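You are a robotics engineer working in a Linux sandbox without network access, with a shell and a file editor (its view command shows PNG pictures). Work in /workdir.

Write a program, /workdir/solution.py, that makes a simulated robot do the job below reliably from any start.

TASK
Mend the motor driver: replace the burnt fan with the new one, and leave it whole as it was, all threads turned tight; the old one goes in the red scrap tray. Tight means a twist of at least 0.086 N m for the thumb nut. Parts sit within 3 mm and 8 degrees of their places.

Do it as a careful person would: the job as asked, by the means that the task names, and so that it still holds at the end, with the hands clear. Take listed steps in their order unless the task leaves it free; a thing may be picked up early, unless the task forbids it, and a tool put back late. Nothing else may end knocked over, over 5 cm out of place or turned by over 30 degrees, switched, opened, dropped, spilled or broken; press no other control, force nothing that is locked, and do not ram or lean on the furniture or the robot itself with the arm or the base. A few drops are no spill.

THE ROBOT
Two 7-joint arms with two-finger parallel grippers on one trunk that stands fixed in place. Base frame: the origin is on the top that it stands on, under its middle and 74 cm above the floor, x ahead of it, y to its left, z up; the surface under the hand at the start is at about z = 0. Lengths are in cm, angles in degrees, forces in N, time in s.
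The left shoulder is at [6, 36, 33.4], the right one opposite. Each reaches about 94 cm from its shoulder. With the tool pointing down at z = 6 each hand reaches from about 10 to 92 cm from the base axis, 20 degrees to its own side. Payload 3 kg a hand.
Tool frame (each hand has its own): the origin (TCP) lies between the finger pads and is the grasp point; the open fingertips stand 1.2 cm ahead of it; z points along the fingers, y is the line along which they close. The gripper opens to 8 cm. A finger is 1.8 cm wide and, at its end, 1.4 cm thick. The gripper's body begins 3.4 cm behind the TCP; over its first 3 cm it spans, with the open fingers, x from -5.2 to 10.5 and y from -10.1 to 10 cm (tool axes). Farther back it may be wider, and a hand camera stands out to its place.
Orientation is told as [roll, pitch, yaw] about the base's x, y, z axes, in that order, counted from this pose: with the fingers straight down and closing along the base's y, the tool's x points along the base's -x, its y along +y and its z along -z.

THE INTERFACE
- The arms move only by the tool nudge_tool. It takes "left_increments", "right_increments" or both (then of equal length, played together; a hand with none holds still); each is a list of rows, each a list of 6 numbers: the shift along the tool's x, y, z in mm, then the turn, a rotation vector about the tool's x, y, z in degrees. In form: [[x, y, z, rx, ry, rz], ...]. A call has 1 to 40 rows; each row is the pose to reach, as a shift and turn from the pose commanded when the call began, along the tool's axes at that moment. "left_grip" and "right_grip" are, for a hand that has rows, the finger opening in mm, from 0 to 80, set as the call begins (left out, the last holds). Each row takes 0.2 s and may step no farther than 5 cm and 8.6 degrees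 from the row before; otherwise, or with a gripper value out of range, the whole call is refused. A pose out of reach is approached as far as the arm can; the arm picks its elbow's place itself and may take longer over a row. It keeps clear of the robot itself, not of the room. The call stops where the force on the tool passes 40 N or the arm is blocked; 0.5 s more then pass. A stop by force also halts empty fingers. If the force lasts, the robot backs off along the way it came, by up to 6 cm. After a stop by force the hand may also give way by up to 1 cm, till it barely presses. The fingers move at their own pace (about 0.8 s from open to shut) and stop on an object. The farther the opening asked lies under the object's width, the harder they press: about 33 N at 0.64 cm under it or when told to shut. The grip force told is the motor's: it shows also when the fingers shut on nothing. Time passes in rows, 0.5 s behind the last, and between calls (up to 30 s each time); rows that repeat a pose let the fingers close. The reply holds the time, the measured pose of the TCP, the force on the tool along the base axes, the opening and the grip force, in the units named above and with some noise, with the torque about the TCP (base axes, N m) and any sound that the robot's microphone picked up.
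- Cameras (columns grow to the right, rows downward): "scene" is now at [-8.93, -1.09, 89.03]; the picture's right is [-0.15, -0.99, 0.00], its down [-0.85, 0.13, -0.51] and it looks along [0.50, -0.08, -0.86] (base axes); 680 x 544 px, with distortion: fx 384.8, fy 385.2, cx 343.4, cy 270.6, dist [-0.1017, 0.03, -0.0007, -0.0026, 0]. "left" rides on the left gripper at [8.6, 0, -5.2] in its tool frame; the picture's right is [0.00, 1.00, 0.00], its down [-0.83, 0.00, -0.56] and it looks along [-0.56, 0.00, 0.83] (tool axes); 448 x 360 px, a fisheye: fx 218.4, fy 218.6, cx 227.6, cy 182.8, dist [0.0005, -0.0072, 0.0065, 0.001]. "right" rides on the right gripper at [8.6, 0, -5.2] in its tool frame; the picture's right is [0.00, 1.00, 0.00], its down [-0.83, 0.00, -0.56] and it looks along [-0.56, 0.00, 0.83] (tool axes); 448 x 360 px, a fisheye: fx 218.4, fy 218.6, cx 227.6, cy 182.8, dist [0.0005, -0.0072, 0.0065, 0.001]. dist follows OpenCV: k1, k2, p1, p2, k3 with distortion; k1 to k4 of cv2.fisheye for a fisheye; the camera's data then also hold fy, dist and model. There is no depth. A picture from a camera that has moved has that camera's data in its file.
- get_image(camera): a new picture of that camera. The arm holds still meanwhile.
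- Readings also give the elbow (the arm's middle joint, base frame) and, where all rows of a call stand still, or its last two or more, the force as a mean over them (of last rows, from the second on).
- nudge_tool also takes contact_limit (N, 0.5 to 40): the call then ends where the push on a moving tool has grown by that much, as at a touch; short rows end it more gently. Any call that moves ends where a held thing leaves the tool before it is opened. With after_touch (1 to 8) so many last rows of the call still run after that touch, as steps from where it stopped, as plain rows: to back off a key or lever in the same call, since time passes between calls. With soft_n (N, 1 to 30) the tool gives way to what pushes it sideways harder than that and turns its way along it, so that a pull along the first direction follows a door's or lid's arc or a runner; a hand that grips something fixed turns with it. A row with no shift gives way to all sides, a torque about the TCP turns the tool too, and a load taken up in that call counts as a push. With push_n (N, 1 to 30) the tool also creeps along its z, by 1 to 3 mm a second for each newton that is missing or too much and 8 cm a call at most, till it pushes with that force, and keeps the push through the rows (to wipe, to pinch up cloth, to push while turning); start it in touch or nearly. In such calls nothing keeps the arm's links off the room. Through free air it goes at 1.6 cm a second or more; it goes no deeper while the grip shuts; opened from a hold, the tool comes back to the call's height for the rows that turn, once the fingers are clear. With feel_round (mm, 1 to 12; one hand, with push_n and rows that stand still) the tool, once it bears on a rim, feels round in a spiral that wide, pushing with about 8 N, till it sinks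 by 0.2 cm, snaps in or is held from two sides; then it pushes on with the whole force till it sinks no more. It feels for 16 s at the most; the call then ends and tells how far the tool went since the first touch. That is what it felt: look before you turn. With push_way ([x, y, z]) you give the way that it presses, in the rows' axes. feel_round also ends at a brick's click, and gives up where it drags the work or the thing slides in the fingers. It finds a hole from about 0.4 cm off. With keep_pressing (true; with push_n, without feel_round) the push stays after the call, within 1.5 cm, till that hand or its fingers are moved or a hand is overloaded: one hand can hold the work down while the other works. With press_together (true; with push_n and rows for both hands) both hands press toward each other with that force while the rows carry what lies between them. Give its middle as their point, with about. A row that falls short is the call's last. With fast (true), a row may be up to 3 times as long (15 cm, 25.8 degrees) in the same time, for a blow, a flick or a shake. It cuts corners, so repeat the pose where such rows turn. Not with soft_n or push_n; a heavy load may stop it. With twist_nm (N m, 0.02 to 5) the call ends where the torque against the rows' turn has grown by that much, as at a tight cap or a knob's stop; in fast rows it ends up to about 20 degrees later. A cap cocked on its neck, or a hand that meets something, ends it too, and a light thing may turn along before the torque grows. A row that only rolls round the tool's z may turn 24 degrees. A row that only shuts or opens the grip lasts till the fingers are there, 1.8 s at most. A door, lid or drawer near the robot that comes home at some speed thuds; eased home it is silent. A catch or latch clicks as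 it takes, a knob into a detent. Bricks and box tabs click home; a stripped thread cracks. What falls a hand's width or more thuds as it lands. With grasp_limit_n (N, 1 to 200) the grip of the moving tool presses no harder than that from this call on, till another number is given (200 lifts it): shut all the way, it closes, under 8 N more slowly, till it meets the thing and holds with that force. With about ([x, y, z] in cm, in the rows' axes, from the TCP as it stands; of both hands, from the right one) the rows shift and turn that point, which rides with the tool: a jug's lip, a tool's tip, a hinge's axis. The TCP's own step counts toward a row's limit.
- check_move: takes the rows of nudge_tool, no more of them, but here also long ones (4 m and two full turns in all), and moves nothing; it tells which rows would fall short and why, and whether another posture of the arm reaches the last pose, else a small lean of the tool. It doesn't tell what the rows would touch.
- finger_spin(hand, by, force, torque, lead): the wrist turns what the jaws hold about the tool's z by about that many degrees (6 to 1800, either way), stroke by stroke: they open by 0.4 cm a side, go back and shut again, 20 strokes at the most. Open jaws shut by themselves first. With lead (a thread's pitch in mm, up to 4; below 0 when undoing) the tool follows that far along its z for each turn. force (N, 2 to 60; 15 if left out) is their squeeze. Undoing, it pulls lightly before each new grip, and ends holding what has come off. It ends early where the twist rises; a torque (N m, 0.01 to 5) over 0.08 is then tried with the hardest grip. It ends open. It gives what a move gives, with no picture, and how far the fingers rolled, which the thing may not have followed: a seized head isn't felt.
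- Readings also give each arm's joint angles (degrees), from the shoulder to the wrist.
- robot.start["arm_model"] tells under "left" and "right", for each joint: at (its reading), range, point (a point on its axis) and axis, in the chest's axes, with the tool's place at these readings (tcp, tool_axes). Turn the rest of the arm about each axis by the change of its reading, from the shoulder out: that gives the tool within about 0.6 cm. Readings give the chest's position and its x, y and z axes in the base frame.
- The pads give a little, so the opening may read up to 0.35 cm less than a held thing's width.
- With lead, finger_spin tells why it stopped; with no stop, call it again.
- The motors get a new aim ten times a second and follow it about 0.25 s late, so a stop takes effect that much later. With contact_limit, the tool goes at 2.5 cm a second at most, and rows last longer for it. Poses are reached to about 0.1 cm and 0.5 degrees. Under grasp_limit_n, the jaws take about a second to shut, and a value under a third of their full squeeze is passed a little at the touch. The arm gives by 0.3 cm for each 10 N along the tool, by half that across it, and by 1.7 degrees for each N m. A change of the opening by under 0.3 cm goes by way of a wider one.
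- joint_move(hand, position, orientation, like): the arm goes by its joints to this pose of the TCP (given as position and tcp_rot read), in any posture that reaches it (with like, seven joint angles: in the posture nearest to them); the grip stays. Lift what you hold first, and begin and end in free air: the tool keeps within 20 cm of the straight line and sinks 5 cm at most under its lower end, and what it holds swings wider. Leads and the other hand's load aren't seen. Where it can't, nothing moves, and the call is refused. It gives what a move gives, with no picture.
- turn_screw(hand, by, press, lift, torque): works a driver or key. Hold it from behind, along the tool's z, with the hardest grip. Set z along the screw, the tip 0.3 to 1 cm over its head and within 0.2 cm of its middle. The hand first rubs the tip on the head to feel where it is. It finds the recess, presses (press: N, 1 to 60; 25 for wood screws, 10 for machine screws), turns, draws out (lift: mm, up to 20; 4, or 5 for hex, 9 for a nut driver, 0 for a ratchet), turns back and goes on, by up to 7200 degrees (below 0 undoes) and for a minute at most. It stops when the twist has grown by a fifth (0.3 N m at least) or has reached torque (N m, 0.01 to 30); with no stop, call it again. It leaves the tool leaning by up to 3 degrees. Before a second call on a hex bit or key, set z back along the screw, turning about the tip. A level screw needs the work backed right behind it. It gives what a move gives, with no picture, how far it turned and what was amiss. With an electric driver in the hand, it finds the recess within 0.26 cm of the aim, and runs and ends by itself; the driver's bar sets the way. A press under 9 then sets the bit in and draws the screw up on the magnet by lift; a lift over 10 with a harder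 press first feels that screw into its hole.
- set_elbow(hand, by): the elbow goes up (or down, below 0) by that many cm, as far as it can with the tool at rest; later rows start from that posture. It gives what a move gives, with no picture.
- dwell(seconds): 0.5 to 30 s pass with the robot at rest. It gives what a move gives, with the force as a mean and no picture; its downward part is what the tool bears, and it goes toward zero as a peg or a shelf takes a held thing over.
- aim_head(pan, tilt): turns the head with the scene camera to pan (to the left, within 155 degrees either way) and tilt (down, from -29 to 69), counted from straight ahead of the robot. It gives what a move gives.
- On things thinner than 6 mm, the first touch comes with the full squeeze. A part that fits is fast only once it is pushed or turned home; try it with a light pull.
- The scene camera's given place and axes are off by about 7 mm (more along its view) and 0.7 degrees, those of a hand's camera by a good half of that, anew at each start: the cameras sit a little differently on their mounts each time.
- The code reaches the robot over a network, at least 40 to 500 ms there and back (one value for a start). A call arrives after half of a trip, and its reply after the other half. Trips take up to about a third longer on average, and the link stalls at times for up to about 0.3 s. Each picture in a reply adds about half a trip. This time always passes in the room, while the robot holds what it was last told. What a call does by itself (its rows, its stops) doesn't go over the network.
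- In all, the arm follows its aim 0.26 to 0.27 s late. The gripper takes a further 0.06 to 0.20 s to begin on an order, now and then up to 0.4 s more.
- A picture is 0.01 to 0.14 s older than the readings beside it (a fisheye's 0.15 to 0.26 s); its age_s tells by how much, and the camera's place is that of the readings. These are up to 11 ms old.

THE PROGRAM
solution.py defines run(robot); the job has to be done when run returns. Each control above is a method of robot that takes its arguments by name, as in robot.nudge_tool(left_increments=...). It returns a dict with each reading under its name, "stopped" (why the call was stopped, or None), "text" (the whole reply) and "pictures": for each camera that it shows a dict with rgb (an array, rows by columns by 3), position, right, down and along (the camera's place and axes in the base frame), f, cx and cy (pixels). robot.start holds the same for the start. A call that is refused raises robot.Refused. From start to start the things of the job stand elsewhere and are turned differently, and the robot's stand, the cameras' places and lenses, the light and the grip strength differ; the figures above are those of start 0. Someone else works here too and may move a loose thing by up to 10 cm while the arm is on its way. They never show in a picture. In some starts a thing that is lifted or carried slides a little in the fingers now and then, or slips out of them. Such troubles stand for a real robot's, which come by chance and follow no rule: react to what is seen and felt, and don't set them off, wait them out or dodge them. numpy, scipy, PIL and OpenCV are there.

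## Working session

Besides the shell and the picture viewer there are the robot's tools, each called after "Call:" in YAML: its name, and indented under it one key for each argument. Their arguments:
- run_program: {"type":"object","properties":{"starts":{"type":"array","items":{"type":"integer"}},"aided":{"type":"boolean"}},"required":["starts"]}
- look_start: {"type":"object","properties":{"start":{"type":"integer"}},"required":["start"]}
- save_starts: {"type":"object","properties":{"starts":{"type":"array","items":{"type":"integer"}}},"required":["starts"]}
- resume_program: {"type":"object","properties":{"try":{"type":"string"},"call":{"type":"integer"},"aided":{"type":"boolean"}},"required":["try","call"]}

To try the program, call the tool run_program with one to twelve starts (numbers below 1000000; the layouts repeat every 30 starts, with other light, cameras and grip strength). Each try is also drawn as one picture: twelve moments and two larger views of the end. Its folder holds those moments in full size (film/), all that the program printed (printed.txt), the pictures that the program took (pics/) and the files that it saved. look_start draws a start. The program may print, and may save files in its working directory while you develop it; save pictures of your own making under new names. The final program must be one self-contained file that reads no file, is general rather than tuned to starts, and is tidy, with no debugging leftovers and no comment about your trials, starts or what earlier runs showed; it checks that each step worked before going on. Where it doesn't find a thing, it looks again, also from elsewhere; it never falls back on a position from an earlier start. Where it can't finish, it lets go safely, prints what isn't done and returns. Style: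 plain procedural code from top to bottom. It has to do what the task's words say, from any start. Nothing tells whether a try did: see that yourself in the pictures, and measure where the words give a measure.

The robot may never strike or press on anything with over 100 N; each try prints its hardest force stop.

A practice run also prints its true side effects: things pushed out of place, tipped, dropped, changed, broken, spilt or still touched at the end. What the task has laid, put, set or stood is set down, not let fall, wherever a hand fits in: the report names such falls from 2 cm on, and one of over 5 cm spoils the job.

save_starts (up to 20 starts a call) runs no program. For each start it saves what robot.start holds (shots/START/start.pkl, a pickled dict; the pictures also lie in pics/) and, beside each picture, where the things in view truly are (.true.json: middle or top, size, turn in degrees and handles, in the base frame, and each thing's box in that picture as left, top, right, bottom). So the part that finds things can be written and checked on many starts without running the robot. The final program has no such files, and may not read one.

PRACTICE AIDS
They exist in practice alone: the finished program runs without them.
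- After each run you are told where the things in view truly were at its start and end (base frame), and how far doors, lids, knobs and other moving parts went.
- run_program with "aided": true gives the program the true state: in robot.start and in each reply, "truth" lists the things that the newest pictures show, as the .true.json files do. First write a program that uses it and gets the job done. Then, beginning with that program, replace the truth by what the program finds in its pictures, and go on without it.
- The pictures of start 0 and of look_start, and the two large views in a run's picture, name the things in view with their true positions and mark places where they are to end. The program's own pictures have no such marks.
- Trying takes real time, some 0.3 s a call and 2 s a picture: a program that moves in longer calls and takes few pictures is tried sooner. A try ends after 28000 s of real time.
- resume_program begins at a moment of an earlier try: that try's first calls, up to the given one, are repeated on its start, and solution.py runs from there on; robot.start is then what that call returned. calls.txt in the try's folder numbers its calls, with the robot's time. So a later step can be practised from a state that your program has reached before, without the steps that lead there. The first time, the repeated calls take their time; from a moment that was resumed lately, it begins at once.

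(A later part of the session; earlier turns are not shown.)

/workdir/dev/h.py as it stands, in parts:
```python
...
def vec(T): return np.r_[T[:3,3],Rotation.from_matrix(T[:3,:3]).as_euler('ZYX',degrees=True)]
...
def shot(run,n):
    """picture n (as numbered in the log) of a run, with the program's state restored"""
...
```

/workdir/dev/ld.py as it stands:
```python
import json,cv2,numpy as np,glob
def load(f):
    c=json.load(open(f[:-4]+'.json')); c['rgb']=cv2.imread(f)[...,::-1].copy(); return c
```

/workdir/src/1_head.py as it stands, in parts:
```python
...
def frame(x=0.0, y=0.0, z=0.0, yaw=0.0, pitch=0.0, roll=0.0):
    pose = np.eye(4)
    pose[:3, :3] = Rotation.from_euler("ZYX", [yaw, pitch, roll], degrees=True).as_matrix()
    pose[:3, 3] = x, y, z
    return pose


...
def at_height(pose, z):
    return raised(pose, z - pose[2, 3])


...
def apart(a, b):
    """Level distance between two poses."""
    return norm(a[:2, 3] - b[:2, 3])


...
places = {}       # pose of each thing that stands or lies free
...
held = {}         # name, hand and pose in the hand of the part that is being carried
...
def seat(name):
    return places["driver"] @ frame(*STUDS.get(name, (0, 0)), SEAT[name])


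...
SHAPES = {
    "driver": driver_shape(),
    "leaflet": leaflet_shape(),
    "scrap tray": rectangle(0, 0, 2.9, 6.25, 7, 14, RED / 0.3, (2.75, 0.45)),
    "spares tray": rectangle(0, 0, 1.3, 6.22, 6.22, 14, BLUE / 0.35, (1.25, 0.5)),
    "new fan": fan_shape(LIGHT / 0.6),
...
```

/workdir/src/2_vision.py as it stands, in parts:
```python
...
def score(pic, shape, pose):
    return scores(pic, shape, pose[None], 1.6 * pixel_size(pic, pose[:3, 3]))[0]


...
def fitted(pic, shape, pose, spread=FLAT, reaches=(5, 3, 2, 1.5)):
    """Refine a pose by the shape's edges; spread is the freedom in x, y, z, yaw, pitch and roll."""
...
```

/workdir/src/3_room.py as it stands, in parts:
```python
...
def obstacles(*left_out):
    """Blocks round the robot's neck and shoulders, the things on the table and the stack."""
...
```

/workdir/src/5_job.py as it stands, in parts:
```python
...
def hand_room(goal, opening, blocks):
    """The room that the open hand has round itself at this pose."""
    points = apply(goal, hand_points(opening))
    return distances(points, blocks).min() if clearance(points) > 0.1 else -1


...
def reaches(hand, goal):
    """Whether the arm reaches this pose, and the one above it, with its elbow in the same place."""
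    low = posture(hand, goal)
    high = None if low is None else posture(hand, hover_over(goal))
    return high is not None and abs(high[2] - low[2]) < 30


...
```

```bash
cd /workdir && cat dev/log.py && cat dev/ed.py && cat dev/h.py && cat dev/dig.py && cat dev/x_drop.py && ls runs | tail -30
```

```text
# ================= development logging
import time as _time, functools as _ft
_depth = [0]
def _v(T):
    return np.round(np.r_[T[:3, 3], Rotation.from_matrix(T[:3, :3]).as_euler("ZYX", degrees=True)], 2).tolist()
def _s(a):
    if isinstance(a, np.ndarray) and a.shape == (4, 4): return str(_v(a)).replace(' ', '')
    if isinstance(a, (tuple, list)) and len(a) < 5: return '(' + ' '.join(_s(b) for b in a) + ')'
    if isinstance(a, dict) and 'rgb' in a: return 'pic'
    if isinstance(a, (float, np.floating)): return '%.2f' % a
    if isinstance(a, (str, int, bool, np.bool_)) or a is None: return str(a)
    return ''
def _p(*a): print('%6.0f' % readings.get('time_s', 0), ' ' * _depth[0], *a, flush=True)
def _extra(r):
    return ' / '.join(l for l in r['text'].split('\n') if l and not l.startswith(('left_', 'right_', 'chest', 'head', 'time_s', 'left joints', 'right joints')))[:200]
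def _wrap(name, enter=False, state=None):
    f = globals()[name]
    @_ft.wraps(f)
    def g(*a, **k):
        args = ' '.join(filter(None, (_s(x) for x in a))) + ''.join(' %s=%s' % i for i in k.items())
        if enter: _p('>', name, args); _depth[0] += 1
        try: r = f(*a, **k)
        except Setback as e:
            _p('!', name, args, e); raise
        finally: _depth[0] -= enter
        if not enter or r is not None or state: _p(name, args, '->', _s(r), state(*a) if state else '')
        return r
    globals()[name] = g
def _hand(robot=None, h='left', *a):
    h = h if h in ('left', 'right') else 'left'
    return 'at %s j3 %.0f gap %.2f F%s T%s %s' % (_s(hand_pose(h)), readings[h + '_joint angles'][2], gap(h), readings[h + '_ft_force'], readings[h + '_ft_torque'][2], _extra(readings))
for _n in ('locate', 'examine', 'take_off', 'put_on', 'pick_up', 'put_down', 'search', 'survey_again', 'unscrew', 'slip_over_studs', 'tighten', 'calibrate'): _wrap(_n, True)
for _n in ('best_grip', 'resting_place', 'is_seated', 'is_bare', 'spotted', 'aligned_by_lid', 'survey'): _wrap(_n)
for _n in ('fallen_pose', 'settled', 'likeliest'): _wrap(_n)
_wrap('tray_seen', state=lambda p, n: _s(places[n]))
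for _n in ('glide', 'press', 'spin', 'settle', 'travel', 'set_grip', 'roll'): _wrap(_n, state=_hand)
for _n in ('take_hold', 'follow_slide'): _wrap(_n, state=lambda *a: _s(held['pose']))
_swing = swing
def swing(robot, hand, goal, angles):
    try: ok = _swing(robot, hand, goal, angles)
    except Setback as e:
        _p('swing ended', e, _hand(robot, hand), 'goal', _s(goal)); raise
    if not ok: _p('REFUSED', hand, _s(goal), np.round(angles))
    elif _extra(readings): _p('swing said', _extra(readings))
    return ok
_route = route
def route(hand, goal, refused):
    t = _time.process_time(); way = _route(hand, goal, refused)
    if way is None or len(way) > 1: _p('route', way and [np.round(_v(p)[:4]).astype(int).tolist() for p, a in way], 'cpu %.1f' % (_time.process_time() - t), readings[hand + '_joint angles'] if way is None else '')
    return way
_picture = picture
_seen = {}; _log = []
def picture(robot, camera):
    noted(robot.dwell(seconds=0.5)); check_hold(robot)
    r = robot.get_image(camera=camera)
    out = []
    for t in r.get('truth', []):
        if 'centre' in t and 'rotor' not in t['name']:
            key = (t['name'], tuple(t['centre']), t['yaw'], t['tilt'])
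            if key not in _seen: _seen[key] = 1; out.append('%s %s y%s t%s' % key)
    _seen['n'] = _seen.get('n', 0) + 1
    _p('picture', _seen['n'], camera, '; '.join(out))
    pic = r['pictures'][camera]
    place = (given_place(pic) if camera == "scene" else hand_pose(camera)) @ cameras[camera]
    _log.append(dict(camera=camera, place=place, hand=None if camera == 'scene' else hand_pose(camera), places=dict(places), held=dict(held), mounted=list(mounted), truth=r.get('truth'), readings={k: v for k, v in readings.items() if k not in ('pictures', 'truth')}, time=readings['time_s']))
    return prepared(pic, place)
_run = run
def run(robot):
    try: _run(robot)
    finally:
        import pickle; pickle.dump(_log, open('log.pkl', 'wb'))
        print('cameras', {k: _s(v) for k, v in cameras.items() if k != 'lid'})
        print('\n'.join([' ' * 100] * 32))
def sub(path, old, new, count=1):
    s=open(path).read(); assert old in s, (path, old[:60]); open(path,'w').write(s.replace(old,new,count))
def between(path, a, b, new):
    s=open(path).read(); i=s.index(a); j=s.index(b,i) if b else len(s); open(path,'w').write(s[:i]+new+s[j:])
H,V,R,L,J=('/workdir/src/'+n for n in ('1_head.py','2_vision.py','3_room.py','4_look.py','5_job.py'))
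import sys,glob,json,pickle,time; sys.path.insert(0,'/workdir/dev')
for f in sorted(glob.glob('/workdir/src/[0-9]_*.py')): exec(compile(open(f).read(),f,'exec'))
from ld import load
from lay import lay
np.set_printoptions(suppress=True,linewidth=200)
def vec(T): return np.r_[T[:3,3],Rotation.from_matrix(T[:3,:3]).as_euler('ZYX',degrees=True)]
def draw(pic,shape,pose,sc=3,im=None,edges=True):
    if im is None: im=cv2.resize(pic['rgb'][...,::-1],None,fx=sc,fy=sc,interpolation=cv2.INTER_CUBIC)
    seen=inv(pic['place'])@pose
    for u in pixels(pic,apply(seen,outline(shape,inv(seen)[:3,3]))): cv2.circle(im,tuple(np.round((u+0.5)*sc-0.5).astype(int).tolist()),1,(0,0,255),-1)
    if edges:
        for u in edges_near(pic,shape,seen,1.5)[1]: cv2.circle(im,tuple(np.round((u+0.5)*sc-0.5).astype(int).tolist()),1,(0,255,0),-1)
    return im
def crop(pic,shape,pose,sc=3,half=200,**k):
    im=draw(pic,shape,pose,sc,**k); u=(pixels(pic,apply(inv(pic['place'])@pose,shape[:,:3])).mean(0)*sc).astype(int)
    im=cv2.copyMakeBorder(im,half,half,half,half,0); u=np.clip(u,0,[im.shape[1]-2*half,im.shape[0]-2*half]); return im[u[1]:u[1]+2*half,u[0]:u[0]+2*half].copy()
def sheet(ims,cols,out='/tmp/a.png'):
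    ims=list(ims)
    while len(ims)%cols: ims.append(ims[0]*0)
    cv2.imwrite(out,np.vstack([np.hstack(ims[i:i+cols]) for i in range(0,len(ims),cols)]))

def raw(f):
    p=load(f); return prepared(p,given_place(p))
def shot(run,n):
    """picture n (as numbered in the log) of a run, with the program's state restored"""
    e=pickle.load(open(f'/workdir/runs/{run}/log.pkl','rb'))[n-1]
    f=[f for f in sorted(glob.glob(f'/workdir/runs/{run}/pics/*.png'),key=lambda f:int(f.split('/')[-1].split('_')[0])) if not f.split('/')[-1].startswith('000_')][n-1]
    readings.update(pickle.load(open('/workdir/shots/0/start.pkl','rb')))
    places.clear(); places.update(e['places']); held.clear(); held.update(e['held']); mounted[:]=e['mounted']
    readings.update(e.get('readings',{}))
    if e['hand'] is not None: readings[e['camera']+'_position']=e['hand'][:3,3]; readings[e['camera']+'_tcp_rot']=vec(e['hand'])[3:][::-1]
    return dict(prepared(load(f),e['place']),file=f,truth=e['truth'])
def plan_map(sc=9):
    """top view of the obstacles; returns image and a function from x,y to pixel"""
    im=np.full((85*sc,135*sc,3),255,np.uint8); px=lambda x,y:(int((78-y)*sc),int((72-x)*sc))
    for z,c in ((12,(215,215,215)),(0.5,(90,90,90))):
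        g=lattice(np.arange(-12,70,0.25),np.arange(-55,75,0.25),[z]); d=distances(g,obstacles())
        for p in g[d<0]: cv2.circle(im,px(*p[:2]),1,c,-1)
    for x in range(0,70,10): cv2.putText(im,str(x),px(x,77),0,0.4,(0,0,0))
    for y in range(-50,80,10): cv2.putText(im,str(y),px(-12,y),0,0.4,(0,0,0))
    return im,px
import sys,re,glob
for d in sorted(glob.glob('/workdir/runs/%s*'%sys.argv[1]),key=lambda d:int(d.split('start')[-1])):
    print('==',d.split('/')[-1]); last=None; seen={}
    for i,l in enumerate(open(d+'/printed.txt')):
        l=l.rstrip(); out=None
        m=re.search(r'(take_hold|follow_slide).*-> None (\[.*\])',l)
        if m:
            v=eval(m.group(2))
            if m.group(1)=='follow_slide' and last and (max(abs(a-b) for a,b in zip(v[:3],last[:3]))>0.2 or abs(v[4]-last[4])>2): out='%s SLIDE %s -> %s'%(l[:6],last,v)
            last=v
        elif re.search(r'Trying again|Not done|REFUSED|swing (said|ended)|heard|Error|is_bare.*False|is_seated.*False|> search|> survey_again|aligned_by_lid.*None|spotted.*None|tray_seen.*False|feel_round|force on the tool passed|blocked|out of reach',l): out=re.sub(' +',' ',l)
        if out:
            k=re.sub(r'[-\d.]+','',out); seen[k]=seen.get(k,0)+1
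            if seen[k]<=2: print(' %d:'%(i+1),out[:int(sys.argv[2]) if len(sys.argv)>2 else 210])

TRUE = {"new fan": "new fan", "burnt fan": "burnt fan", "guard": "fan guard", "filter": "dust filter", "near nut": "thumb nut", "far nut": "thumb nut"}
def drop_pose(name, rng):
    d = places['driver']; w = WIDTH[name] / 2; u = rng.uniform(); yaw = rng.choice([0, 0, -90, 180]) + rng.uniform(-30, 30)
    if u < 0.3 and name != 'new fan':
        a = rng.uniform(0, 6.28); v = np.array([np.cos(a), np.sin(a)]); v /= np.abs(v).max()
        return 'stack', d @ frame(*(v * (2.5 + rng.uniform(-0.4, 0.8) * w)), 11.5, yaw)
    if u < 0.6:
        e = rng.uniform(-0.3, 0.8) * w; k = rng.integers(4)
        xy = [(4.14 + e, rng.uniform(-4, 9)), (-5.8 - e, rng.uniform(-4, 9)), (rng.uniform(-5, 4), -4.9 - e), (rng.uniform(-5, 4), 9.95 + e)][k]
        return 'lid', d @ frame(*xy, 11.8, yaw)
    if u < 0.7:
        return 'tray', places['scrap tray'] @ frame(yaw=90 * rng.integers(4)) @ frame(6.5 + rng.uniform(-0.5, 0.5) * w, rng.uniform(-4, 4), 11.5, yaw)
    while True:
        p = np.array([rng.uniform(14, 44), rng.uniform(-20, 30), 0.5])
        if distances(p[None], obstacles())[0] > 3.5: return 'leaned', frame(*p[:2], rng.uniform(9, 13), rng.uniform(-180, 180), rng.uniform(35, 70))

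def _run(robot):
    noted(robot.start); mounted[:] = ["burnt fan", "filter", "guard", *STUDS]
    set_up(robot)
    rng = np.random.default_rng(int(abs(places['new fan'][0, 3]) * 1000) if 'new fan' in places else 1)
    for name in ("near nut", "far nut", "guard", "filter", "burnt fan", "new fan"):
        try:
            if name == 'new fan': pick_up(robot, name)
            else: lift_off(robot, name)
            hand = held['hand']
            for _ in range(30):
                kind, pose = drop_pose(name, rng)
                try: travel(robot, hand, carrying_to(pose)); break
                except NoWay: continue
            held.clear(); set_grip(robot, hand, 8); noted(robot.dwell(seconds=2))
            _p('DROP', name, kind, _s(pose))
        except Setback as e:
            _p('SETBACK', e); back_off(robot)
            if name in mounted: continue
            pose = leads.get(name, places['driver'])
        try:
            if hand != 'left': park(robot, hand)
            def where():
                ts = [t for t in _log[-1]['truth'] if t['name'] == TRUE[name] and not any(n in STUDS and n != name and norm(np.array(t['centre'][:2]) - q[:2, 3]) < 0.6 for n, q in list(places.items()) + [(m, seat(m)) for m in mounted])]
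                return ts[0] if ts else None
            park(robot, 'left'); picture(robot, 'scene'); t = where(); _log[-1].update(part=name, true=t, lead=pose)
            at = t['centre'][:2] if t else pose[:2, 3]; n = 0
            for yaw in (0, -90, 180, 60, -135):
                try: travel(robot, 'left', frame(*at, 14, yaw) @ frame(1.5, 0.5))
                except NoWay: continue
                picture(robot, 'left'); t = where() or t; _log[-1].update(part=name, true=t, lead=pose); n += 1
                if n == 3: break
            _p('LANDED', name, t and (t['centre'], t['yaw'], t['tilt'], t['foot_top_z']))
            if t and t['centre'][2] < 5.5: places[name] = frame(*t['centre'][:2], max(0, t['centre'][2] - HEIGHT[name] / 2), t['yaw'])
        except Setback as e:
            _p('SETBACK', e); back_off(robot)
    park(robot, 'left')
022_start3
022_start4
022_start6
022_start7
022_start8
022_start9
023_start1
023_start10
023_start11
023_start12
023_start13
023_start14
023_start3
023_start4
023_start6
023_start7
023_start8
023_start9
024_start12
024_start15
024_start16
024_start17
024_start18
024_start19
024_start20
024_start21
024_start22
024_start23
024_start25
024_start26
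```

```bash
cd /workdir && grep -n -v '^ *$' runs/023_start10/printed.txt | grep -n -i -E 'route|NoWay|clear way|best_grip|take_hold|slip_over|Trying|put_on' | cut -c1-220 | sed -n 1,60p; cat dev/f8.py; cat dev/lay.py
```

```text
42:42:   233   take_hold left near nut [25.05,-1.61,9.79,-0.4,0.1,0.2] -> None [0.0,0.0,-1.45,0.0,0.0,0.0]
81:81:   442   take_hold left far nut [29.15,-5.66,9.7,-0.4,-0.2,-0.4] -> None [0.0,0.0,-1.45,-0.0,0.0,0.0]
108:108:   476  take_hold left guard [27.1,-3.64,7.9,-0.05,-0.0,0.0] -> None [-0.11,0.0,-1.46,0.0,-0.0,0.0]
126:126:   495  route [[34, 0, 16, 0], [32, -1, 13, 0]] cpu 0.9 
136:136:   508  take_hold left filter [27.12,-3.65,7.0,0.01,-0.0,0.0] -> None [0.02,0.0,-1.4,0.0,-0.0,0.0]
140:140:   511   route [[34, 16, 16, 0], [38, 26, 13, -90]] cpu 1.8 
155:155:   534  route [[34, 16, 16, 0], [32, -1, 13, 0]] cpu 1.3 
165:165:   552  take_hold left burnt fan [27.08,-3.64,5.0,-0.1,-0.0,0.0] -> None [0.01,0.0,-1.73,-0.0,0.1,-0.3]
184:184:   574   best_grip new fan () -> (right [0.0,0.0,1.7,0.0,0.0,0.0] 6.20) 
186:186:   574    route [[24, -16, 16, 9], [34, 16, 34, 9], [10, 78, 48, 90]] cpu 3.4 
208:208:   621   best_grip new fan () -> (right [0.0,0.0,1.7,0.0,0.0,0.0] 6.20) 
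214:214:   630   take_hold right new fan [25.71,25.6,0.4,11.41,-0.0,0.0] -> None [-0.06,0.0,-1.78,0.0,0.2,0.2]
233:233:   653   best_grip new fan () -> (left [0.0,0.0,1.7,0.0,0.0,0.0] 6.20) 
234:234:   653   route [[40, 34, 15, 90], [42, -26, 54, 0]] cpu 0.9 
240:240:   665   best_grip new fan () -> (left [0.0,0.0,1.7,0.0,0.0,0.0] 6.20) 
246:246:   677   take_hold left new fan [40.02,34.04,0.0,89.83,-0.0,0.0] -> None [0.05,0.0,-1.79,-0.0,-0.0,-0.1]
248:248:   679  > slip_over_studs new fan
249:249:   679   route [[40, 34, 34, 90], [32, -1, 13, 0]] cpu 2.5 
262:262:   705  route [[27, -4, 15, 0], [32, -1, 13, 0]] cpu 1.3 
268:268:   710   best_grip filter () -> (left [0.0,0.0,1.4,0.0,0.0,0.0] 6.20) 
269:269:   710   route [[34, 16, 16, 0], [38, 26, 13, -90]] cpu 2.8 
275:275:   721   best_grip filter () -> (left [0.0,0.0,1.4,0.0,0.0,0.0] 6.20) 
281:281:   732   take_hold left filter [38.08,25.96,0.0,-89.74,-0.0,-0.0] -> None [-0.0,0.0,-1.45,-0.0,0.1,-0.0]
283:283:   734  > slip_over_studs filter
284:284:   734   route [[34, 16, 16, 0], [32, -1, 13, 0]] cpu 1.9 
297:297:   758  route [[32, -1, 15, 0], [32, -1, 13, 0]] cpu 1.4 
303:303:   762   best_grip guard () -> (left [0.0,0.0,1.4,0.0,0.0,0.0] 6.20) 
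308:308:   768   best_grip guard () -> (left [0.0,0.0,1.4,0.0,0.0,0.0] 6.20) 
314:314:   776   take_hold left guard [14.03,-9.98,0.0,-0.21,-0.0,0.0] -> None [-0.01,0.0,-1.41,-0.0,0.1,-0.1]
316:316:   778  > slip_over_studs guard
317:317:   778   route [[14, -10, 15, 0], [32, -1, 13, 0]] cpu 1.1 
335:335:   802   best_grip far nut () -> (left [0.0,0.0,1.45,-15.0,0.0,0.0] 3.20) 
341:341:   809   best_grip far nut () -> (left [0.0,0.0,1.45,-15.0,0.0,0.0] 3.20) 
347:347:   824   take_hold left far nut [34.03,-12.03,-0.0,5.4,-0.0,-0.0] -> None [0.04,0.0,-1.43,0.0,0.3,0.0]
349:349:   826  > slip_over_studs far nut
350:350:   826   route [[34, -12, 15, -10], [32, -1, 13, 0]] cpu 1.8 
381:381:  1006   best_grip near nut () -> (left [0.0,0.0,1.45,0.0,0.0,0.0] 3.20) 
386:386:  1010   best_grip near nut () -> (left [0.0,0.0,1.45,0.0,0.0,0.0] 3.20) 
392:392:  1020   take_hold left near nut [34.08,10.01,-0.0,-0.04,0.0,0.0] -> None [-0.01,0.0,-1.5,0.0,-0.1,-0.1]
394:394:  1022  > slip_over_studs near nut
395:395:  1022   route [[34, 0, 16, 0], [32, -1, 13, 0]] cpu 1.0 
424:424:  1197  route [[34, 16, 16, -12], [10, 78, 48, 90]] cpu 0.8 
from h import *
rows=[]; nuts=[]
for d in sorted(glob.glob('/workdir/runs/023_start*')):
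    run=d.split('/')[-1]; log=pickle.load(open(d+'/log.pkl','rb')); ref=False; r=[]; k=[]
    for n,e in enumerate(log,1):
        if e['camera']!='left' or 'driver' not in e['places']: continue
        off=inv(e['places']['driver'])@e['hand']
        if not ref and n>5 and apart(off,OVERVIEW)<0.3 and abs(off[2,3]-13)<0.2:
            pic=shot(run,n+1); calibrated['left']=lid_print(pic,log[n+1]['places']['driver']); ref=True
        if ref and apart(off,OVERVIEW)<0.3 and abs(off[2,3]-13)<0.2:
            pic=shot(run,n)
            for name in STUDS:
                if 'guard' in mounted:
                    shape=shape_in(pic,name); p=fitted(pic,shape,seat(name),(0.2,0.2,0.3,3,3,3),(3,2,1.5)); o=inv(seat(name))@p
                    nuts.append((name,name in mounted,bool(held),score(pic,shape,p),norm(o[:3,3]),turn_between(o,frame())))
        if ref and e['held'] and norm(off[:2,3])<3.5 and 12<off[2,3]<14:
            pic=shot(run,n); p=aligned_by_lid(pic,places['driver'])
            r.append('%s y%.0f %s'%(e['held']['name'][:4],yaw_of(off),None if p is None else vec(inv(places['driver'])@p)[[0,1,3]].round(2).tolist()))
    print(run[9:],' | '.join(r).replace(', ',','))
for name in STUDS:
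    for m in (True,False):
        a=np.array([x[3:] for x in nuts if x[0]==name and x[1]==m and not x[2]])
        if len(a): print(name,m,len(a),'min',a.min(0).round(2),'max',a.max(0).round(2))
import json,numpy as np,glob
def lay(s):
    T={}
    for c in ('left','right','scene'):
        T.update({t['name']:t for t in json.load(open(f'/workdir/shots/{s}/pics/000_{c}.true.json'))['things']})
    f=T['new fan']; a=np.radians(f['yaw']-90)
    T['hub']=np.array(f['centre'])-0.4*np.array([np.cos(a),np.sin(a),0]); T['plug']=(f['yaw']-90+180)%360-180
    T['stack']=np.array(T['fan guard']['centre'][:2])
    return T
if __name__=='__main__':
  for s in range(40):
    T=lay(s)
    b=T.get('spares tray',dict(centre=[0,0],yaw=None));c=T['red scrap tray'];l=T['motor driver leaflet']
    h=T['hub'][:2]
    print(s,'stack',T['stack'],T['fan guard']['yaw'],'fan',T['hub'].round(1),'plug',T['plug'],'dL %.0f dR %.0f'%(np.hypot(*(h-[6,36])),np.hypot(*(h-[6,-36]))),'blue',b['centre'][:2],b['yaw'],'red',c['top'][:2],c['yaw'],'leaf',l['centre'][:2],l['yaw'])
```

```bash
cd /workdir && for s in 1 6 7 9 13; do echo == $s; grep -E 'aligned_by_lid' runs/023_start$s/printed.txt | sed -E 's/ +/ /g; s/aligned_by_lid pic \[[^]]*\]//' | cut -c1-60 | tr '\n' ';'; echo; done
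```

```text
== 1
 52  -> [32.1,1.29,0.0,0.04,-0.0,0.0] ; 266  -> [32.1,1.32,0.0,-0.08,-0.0,0.0] ; 486  -> [32.13,1.34,0.0,0.16,-0.0,0.0] ; 519  -> [32.13,1.31,0.0,0.08,-0.0,0.0] ; 559  -> [32.13,1.3,0.0,0.1,-0.0,0.0] ; 705  -> [32.11,1.3,0.0,0.07,-0.0,0.0] ; 728  -> [32.1,1.32,0.0,0.04,-0.0,0.0] ; 755  -> [32.14,1.31,0.0,0.05,-0.0,0.0] ; 776  -> [32.14,1.33,0.0,0.1,-0.0,0.0] ; 799  -> [32.13,1.31,0.0,0.12,-0.0,0.0] ; 817  -> [32.13,1.3,0.0,0.1,-0.0,0.0] ; 845  -> [32.12,1.31,0.0,0.08,-0.0,0.0] ; 1045  -> [32.22,1.31,0.0,0.51,-0.0,0.0] ;
== 6
 49  -> [27.11,-3.7,-0.0,-0.23,-0.0,-0.0] ; 266  -> [27.03,-3.69,-0.0,-0.46,-0.0,-0.0] ; 486  -> [27.08,-3.71,-0.0,-0.09,-0.0,-0.0] ; 521  -> [27.07,-3.66,-0.0,-0.19,-0.0,-0.0] ; 561  -> [27.1,-3.66,-0.0,-0.11,-0.0,-0.0] ; 746  -> [27.09,-3.66,-0.0,-0.17,-0.0,-0.0] ; 778  -> [27.06,-3.67,-0.0,-0.18,-0.0,-0.0] ; 804  -> [27.08,-3.66,-0.0,-0.18,-0.0,-0.0] ; 827  -> [27.08,-3.7,-0.0,-0.1,-0.0,-0.0] ; 850  -> [27.12,-3.65,-0.0,-0.12,-0.0,-0.0] ; 868  -> [27.07,-3.65,-0.0,-0.2,-0.0,-0.0] ; 891  -> [27.09,-3.66,-0.0,-0.15,-0.0,-0.0] ; 1090  -> [27.12,-3.63,-0.0,0.21,-0.0,-0.0] ;
== 7
 47  -> [27.09,6.31,-0.0,0.11,0.0,-0.0] ; 262  -> [27.0,6.34,-0.0,-0.49,0.0,-0.0] ; 474  -> [27.11,6.39,-0.0,0.14,0.0,-0.0] ; 508  -> [27.09,6.41,-0.0,0.06,0.0,-0.0] ; 543  -> [27.11,6.4,-0.0,0.08,0.0,-0.0] ; 704  -> [27.1,6.39,-0.0,0.07,0.0,-0.0] ; 726  -> [27.1,6.39,-0.0,0.05,0.0,-0.0] ; 750  -> [27.09,6.4,-0.0,0.04,0.0,-0.0] ; 771  -> [27.08,6.4,-0.0,0.0,0.0,-0.0] ; 799  -> [27.06,6.38,-0.0,0.09,0.0,-0.0] ; 818  -> [27.07,6.4,-0.0,0.07,0.0,-0.0] ; 843  -> [27.09,6.43,-0.0,0.08,0.0,-0.0] ; 1039  -> [27.22,6.45,-0.0,0.91,0.0,-0.0] ;
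== 9
 45  -> [32.1,6.3,-0.0,-0.13,-0.0,-0.0] ; 251  -> [32.01,6.37,-0.0,-0.57,-0.0,-0.0] ; 461  -> [32.22,6.43,-0.0,0.55,-0.0,-0.0] ; 492  -> [32.21,6.45,-0.0,0.55,-0.0,-0.0] ; 522  -> [32.23,6.43,-0.0,0.53,-0.0,-0.0] ; 573  -> [32.21,6.44,-0.0,0.52,-0.0,-0.0] ; 594  -> [32.2,6.46,-0.0,0.53,-0.0,-0.0] ; 614  -> [32.23,6.45,-0.0,0.53,-0.0,-0.0] ; 636  -> [32.23,6.44,-0.0,0.52,-0.0,-0.0] ; 663  -> [32.21,6.42,-0.0,0.56,-0.0,-0.0] ; 680  -> [32.24,6.46,-0.0,0.58,-0.0,-0.0] ; 701  -> [32.21,6.44,-0.0,0.53,-0.0,-0.0] ; 893  -> [32.33,6.48,-0.0,1.1,-0.0,-0.0] ;
== 13
 56  -> [32.11,6.3,-0.0,-0.06,0.0,-0.0] ; 290  -> [31.99,6.34,-0.0,-0.46,0.0,-0.0] ; 513  -> [32.1,6.27,-0.0,-1.08,-0.0,-0.0] ; 551  -> [32.11,6.27,-0.0,-1.03,-0.0,-0.0] ; 593  -> [32.11,6.26,-0.0,-1.09,-0.0,-0.0] ; 665  -> [32.12,6.27,-0.0,-1.15,-0.0,-0.0] ; 691  -> [32.1,6.29,-0.0,-1.13,-0.0,-0.0] ; 718  -> [32.08,6.27,-0.0,-1.14,-0.0,-0.0] ; 743  -> [32.1,6.25,-0.0,-1.15,-0.0,-0.0] ; 769  -> [32.12,6.26,-0.0,-1.11,-0.0,-0.0] ; 791  -> [32.11,6.28,-0.0,-1.13,-0.0,-0.0] ; 817  -> [32.11,6.29,-0.0,-1.15,-0.0,-0.0] ; 1037  -> [32.21,6.29,-0.0,-0.54,0.0,-0.0] ;
```

```bash
cd /workdir && cp -r src src_025 && cat > dev/g1.py <<'EOF'
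from h import *
# driver check from the hover over the stack
for d in sorted(glob.glob('/workdir/runs/023_start*')):
    run=d.split('/')[-1]; log=pickle.load(open(d+'/log.pkl','rb')); r=[]
    for n,e in enumerate(log,1):
        if e['camera']!='left' or 'driver' not in e['places']: continue
        off=inv(e['places']['driver'])@e['hand']
        if e['held'] and norm(off[:2,3])<3.5 and 12<off[2,3]<14:
            pic=shot(run,n); D=places['driver']; sh=SHAPES['driver']
            p=fitted(pic,sh,D)
            r.append('%s %.2f d%.2f s(%.2f %.2f %.2f)'%(e['held']['name'][:4],score(pic,sh,p),apart(p,D),*[score(pic,sh,fitted(pic,sh,D@frame(*o))) for o in ((1.5,0),(0,1.5),(3,-3))]))
    print(run[9:],' | '.join(r))
EOF
cd dev && OMP_NUM_THREADS=1 python3 g1.py
```

```text
1 new  0.75 d0.17 s(0.41 0.28 -0.03) | filt 0.73 d0.17 s(0.41 0.20 -0.06) | guar 0.86 d0.26 s(0.42 0.39 0.00) | far  0.81 d0.04 s(0.45 0.34 -0.00) | near 0.61 d0.18 s(0.28 0.20 -0.03)
10 new  0.80 d0.18 s(0.43 0.32 -0.05) | filt 0.74 d0.14 s(0.41 0.21 -0.04) | guar 0.77 d0.25 s(0.56 0.32 -0.05) | far  0.83 d0.06 s(0.47 0.37 0.07) | near 0.64 d0.27 s(0.38 0.23 0.04)
11 
12 
13 new  0.81 d0.21 s(0.41 0.33 0.02) | filt 0.78 d0.28 s(0.43 0.25 -0.04) | guar 0.77 d0.19 s(0.42 0.31 -0.04) | far  0.88 d0.05 s(0.47 0.36 0.03) | near 0.63 d0.28 s(0.30 0.23 0.07)
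14 new  0.77 d0.23 s(0.39 0.32 -0.00) | filt 0.69 d0.25 s(0.37 0.22 -0.08) | guar 0.91 d0.20 s(0.33 0.45 -0.04) | far  0.79 d0.05 s(0.41 0.35 0.05) | near 0.49 d0.05 s(0.31 0.17 0.00)
3 new  0.71 d0.18 s(0.40 0.27 -0.02) | filt 0.73 d0.19 s(0.44 0.24 -0.03) | guar 0.71 d0.29 s(0.60 0.29 -0.02)
4 
6 new  0.48 d0.16 s(0.53 0.06 0.10) | filt 0.71 d0.25 s(0.45 0.32 -0.01) | guar 0.68 d0.20 s(0.57 0.28 -0.03) | far  0.80 d0.10 s(0.42 0.37 0.06) | near 0.58 d0.31 s(0.37 0.23 0.11)
7 new  0.77 d0.21 s(0.40 0.30 -0.05) | filt 0.74 d0.23 s(0.37 0.16 -0.02) | guar 0.73 d0.31 s(0.58 0.23 -0.04) | far  0.83 d0.09 s(0.43 0.36 0.06) | near 0.49 d0.12 s(0.29 0.11 0.00)
8 
9 new  0.80 d0.22 s(0.42 0.32 -0.04) | filt 0.74 d0.19 s(0.41 0.23 -0.06) | guar 0.90 d0.23 s(0.40 0.41 0.02) | far  0.81 d0.03 s(0.44 0.36 0.06) | near 0.57 d0.21 s(0.30 0.21 0.00)
```

```bash
cd /workdir && cat > dev/g2.py <<'EOF'
from h import *
for run in ('023_start10','023_start1','023_start7','023_start4','023_start3','023_start11','023_start9'):
    log=pickle.load(open(f'/workdir/runs/{run}/log.pkl','rb'))
    n=[i for i,e in enumerate(log,1) if e['mounted']==[] ]
    if not n: continue
    shot(run,n[0]); held.clear()
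    name='new fan'; out=[]
    for yaw in (0,90,180,270):
      for shift in ((-2,2) if yaw%180 else (0,)):
        grip=frame(z=1,yaw=yaw)@frame(x=shift)@frame(z=0.7)
        goal=seat(name)@grip
        out.append('y%d s%d reach %d room %.1f hi %.1f'%(yaw,shift,reaches('left',goal),hand_room(goal,6.2,obstacles(name)),hand_room(at_height(goal,13),6.2,obstacles(name))))
    print(run,vec(places['driver'])[:2].round(0),'\n   '+'\n   '.join(out))
EOF
cd dev && OMP_NUM_THREADS=1 python3 g2.py
```

```text
023_start10 [27. -4.] 
   y0 s0 reach 1 room 0.7 hi 2.6
   y90 s-2 reach 1 room 0.5 hi 2.4
   y90 s2 reach 1 room 0.5 hi 2.4
   y180 s0 reach 1 room 0.7 hi 2.6
   y270 s-2 reach 1 room 0.5 hi 2.4
   y270 s2 reach 1 room 0.5 hi 2.4
023_start1 [32.  1.] 
   y0 s0 reach 1 room 0.7 hi 2.6
   y90 s-2 reach 0 room 0.5 hi 2.4
   y90 s2 reach 0 room 0.5 hi 2.4
   y180 s0 reach 1 room 0.7 hi 2.6
   y270 s-2 reach 1 room 0.5 hi 2.4
   y270 s2 reach 1 room 0.5 hi 2.4
023_start7 [27.  6.] 
   y0 s0 reach 1 room 0.7 hi 2.6
   y90 s-2 reach 0 room 0.5 hi 2.4
   y90 s2 reach 1 room 0.5 hi 2.4
   y180 s0 reach 1 room 0.7 hi 2.6
   y270 s-2 reach 1 room 0.5 hi 2.4
   y270 s2 reach 1 room 0.5 hi 2.4
023_start3 [27.  6.] 
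   y0 s0 reach 1 room 0.7 hi 2.6
   y90 s-2 reach 0 room 0.5 hi 2.4
   y90 s2 reach 1 room 0.5 hi 2.4
   y180 s0 reach 1 room 0.7 hi 2.6
   y270 s-2 reach 1 room 0.5 hi 2.4
   y270 s2 reach 1 room 0.5 hi 2.4
023_start11 [27. -4.] 
   y0 s0 reach 1 room 0.7 hi 2.6
   y90 s-2 reach 1 room 0.5 hi 2.4
   y90 s2 reach 1 room 0.5 hi 2.4
   y180 s0 reach 1 room 0.7 hi 2.6
   y270 s-2 reach 1 room 0.5 hi 2.4
   y270 s2 reach 1 room 0.5 hi 2.4
023_start9 [32.  6.] 
   y0 s0 reach 1 room 0.7 hi 2.6
   y90 s-2 reach 0 room 0.5 hi 2.4
   y90 s2 reach 0 room 0.5 hi 2.4
   y180 s0 reach 1 room 0.7 hi 2.6
   y270 s-2 reach 1 room 0.5 hi 2.4
   y270 s2 reach 1 room 0.5 hi 2.4
```

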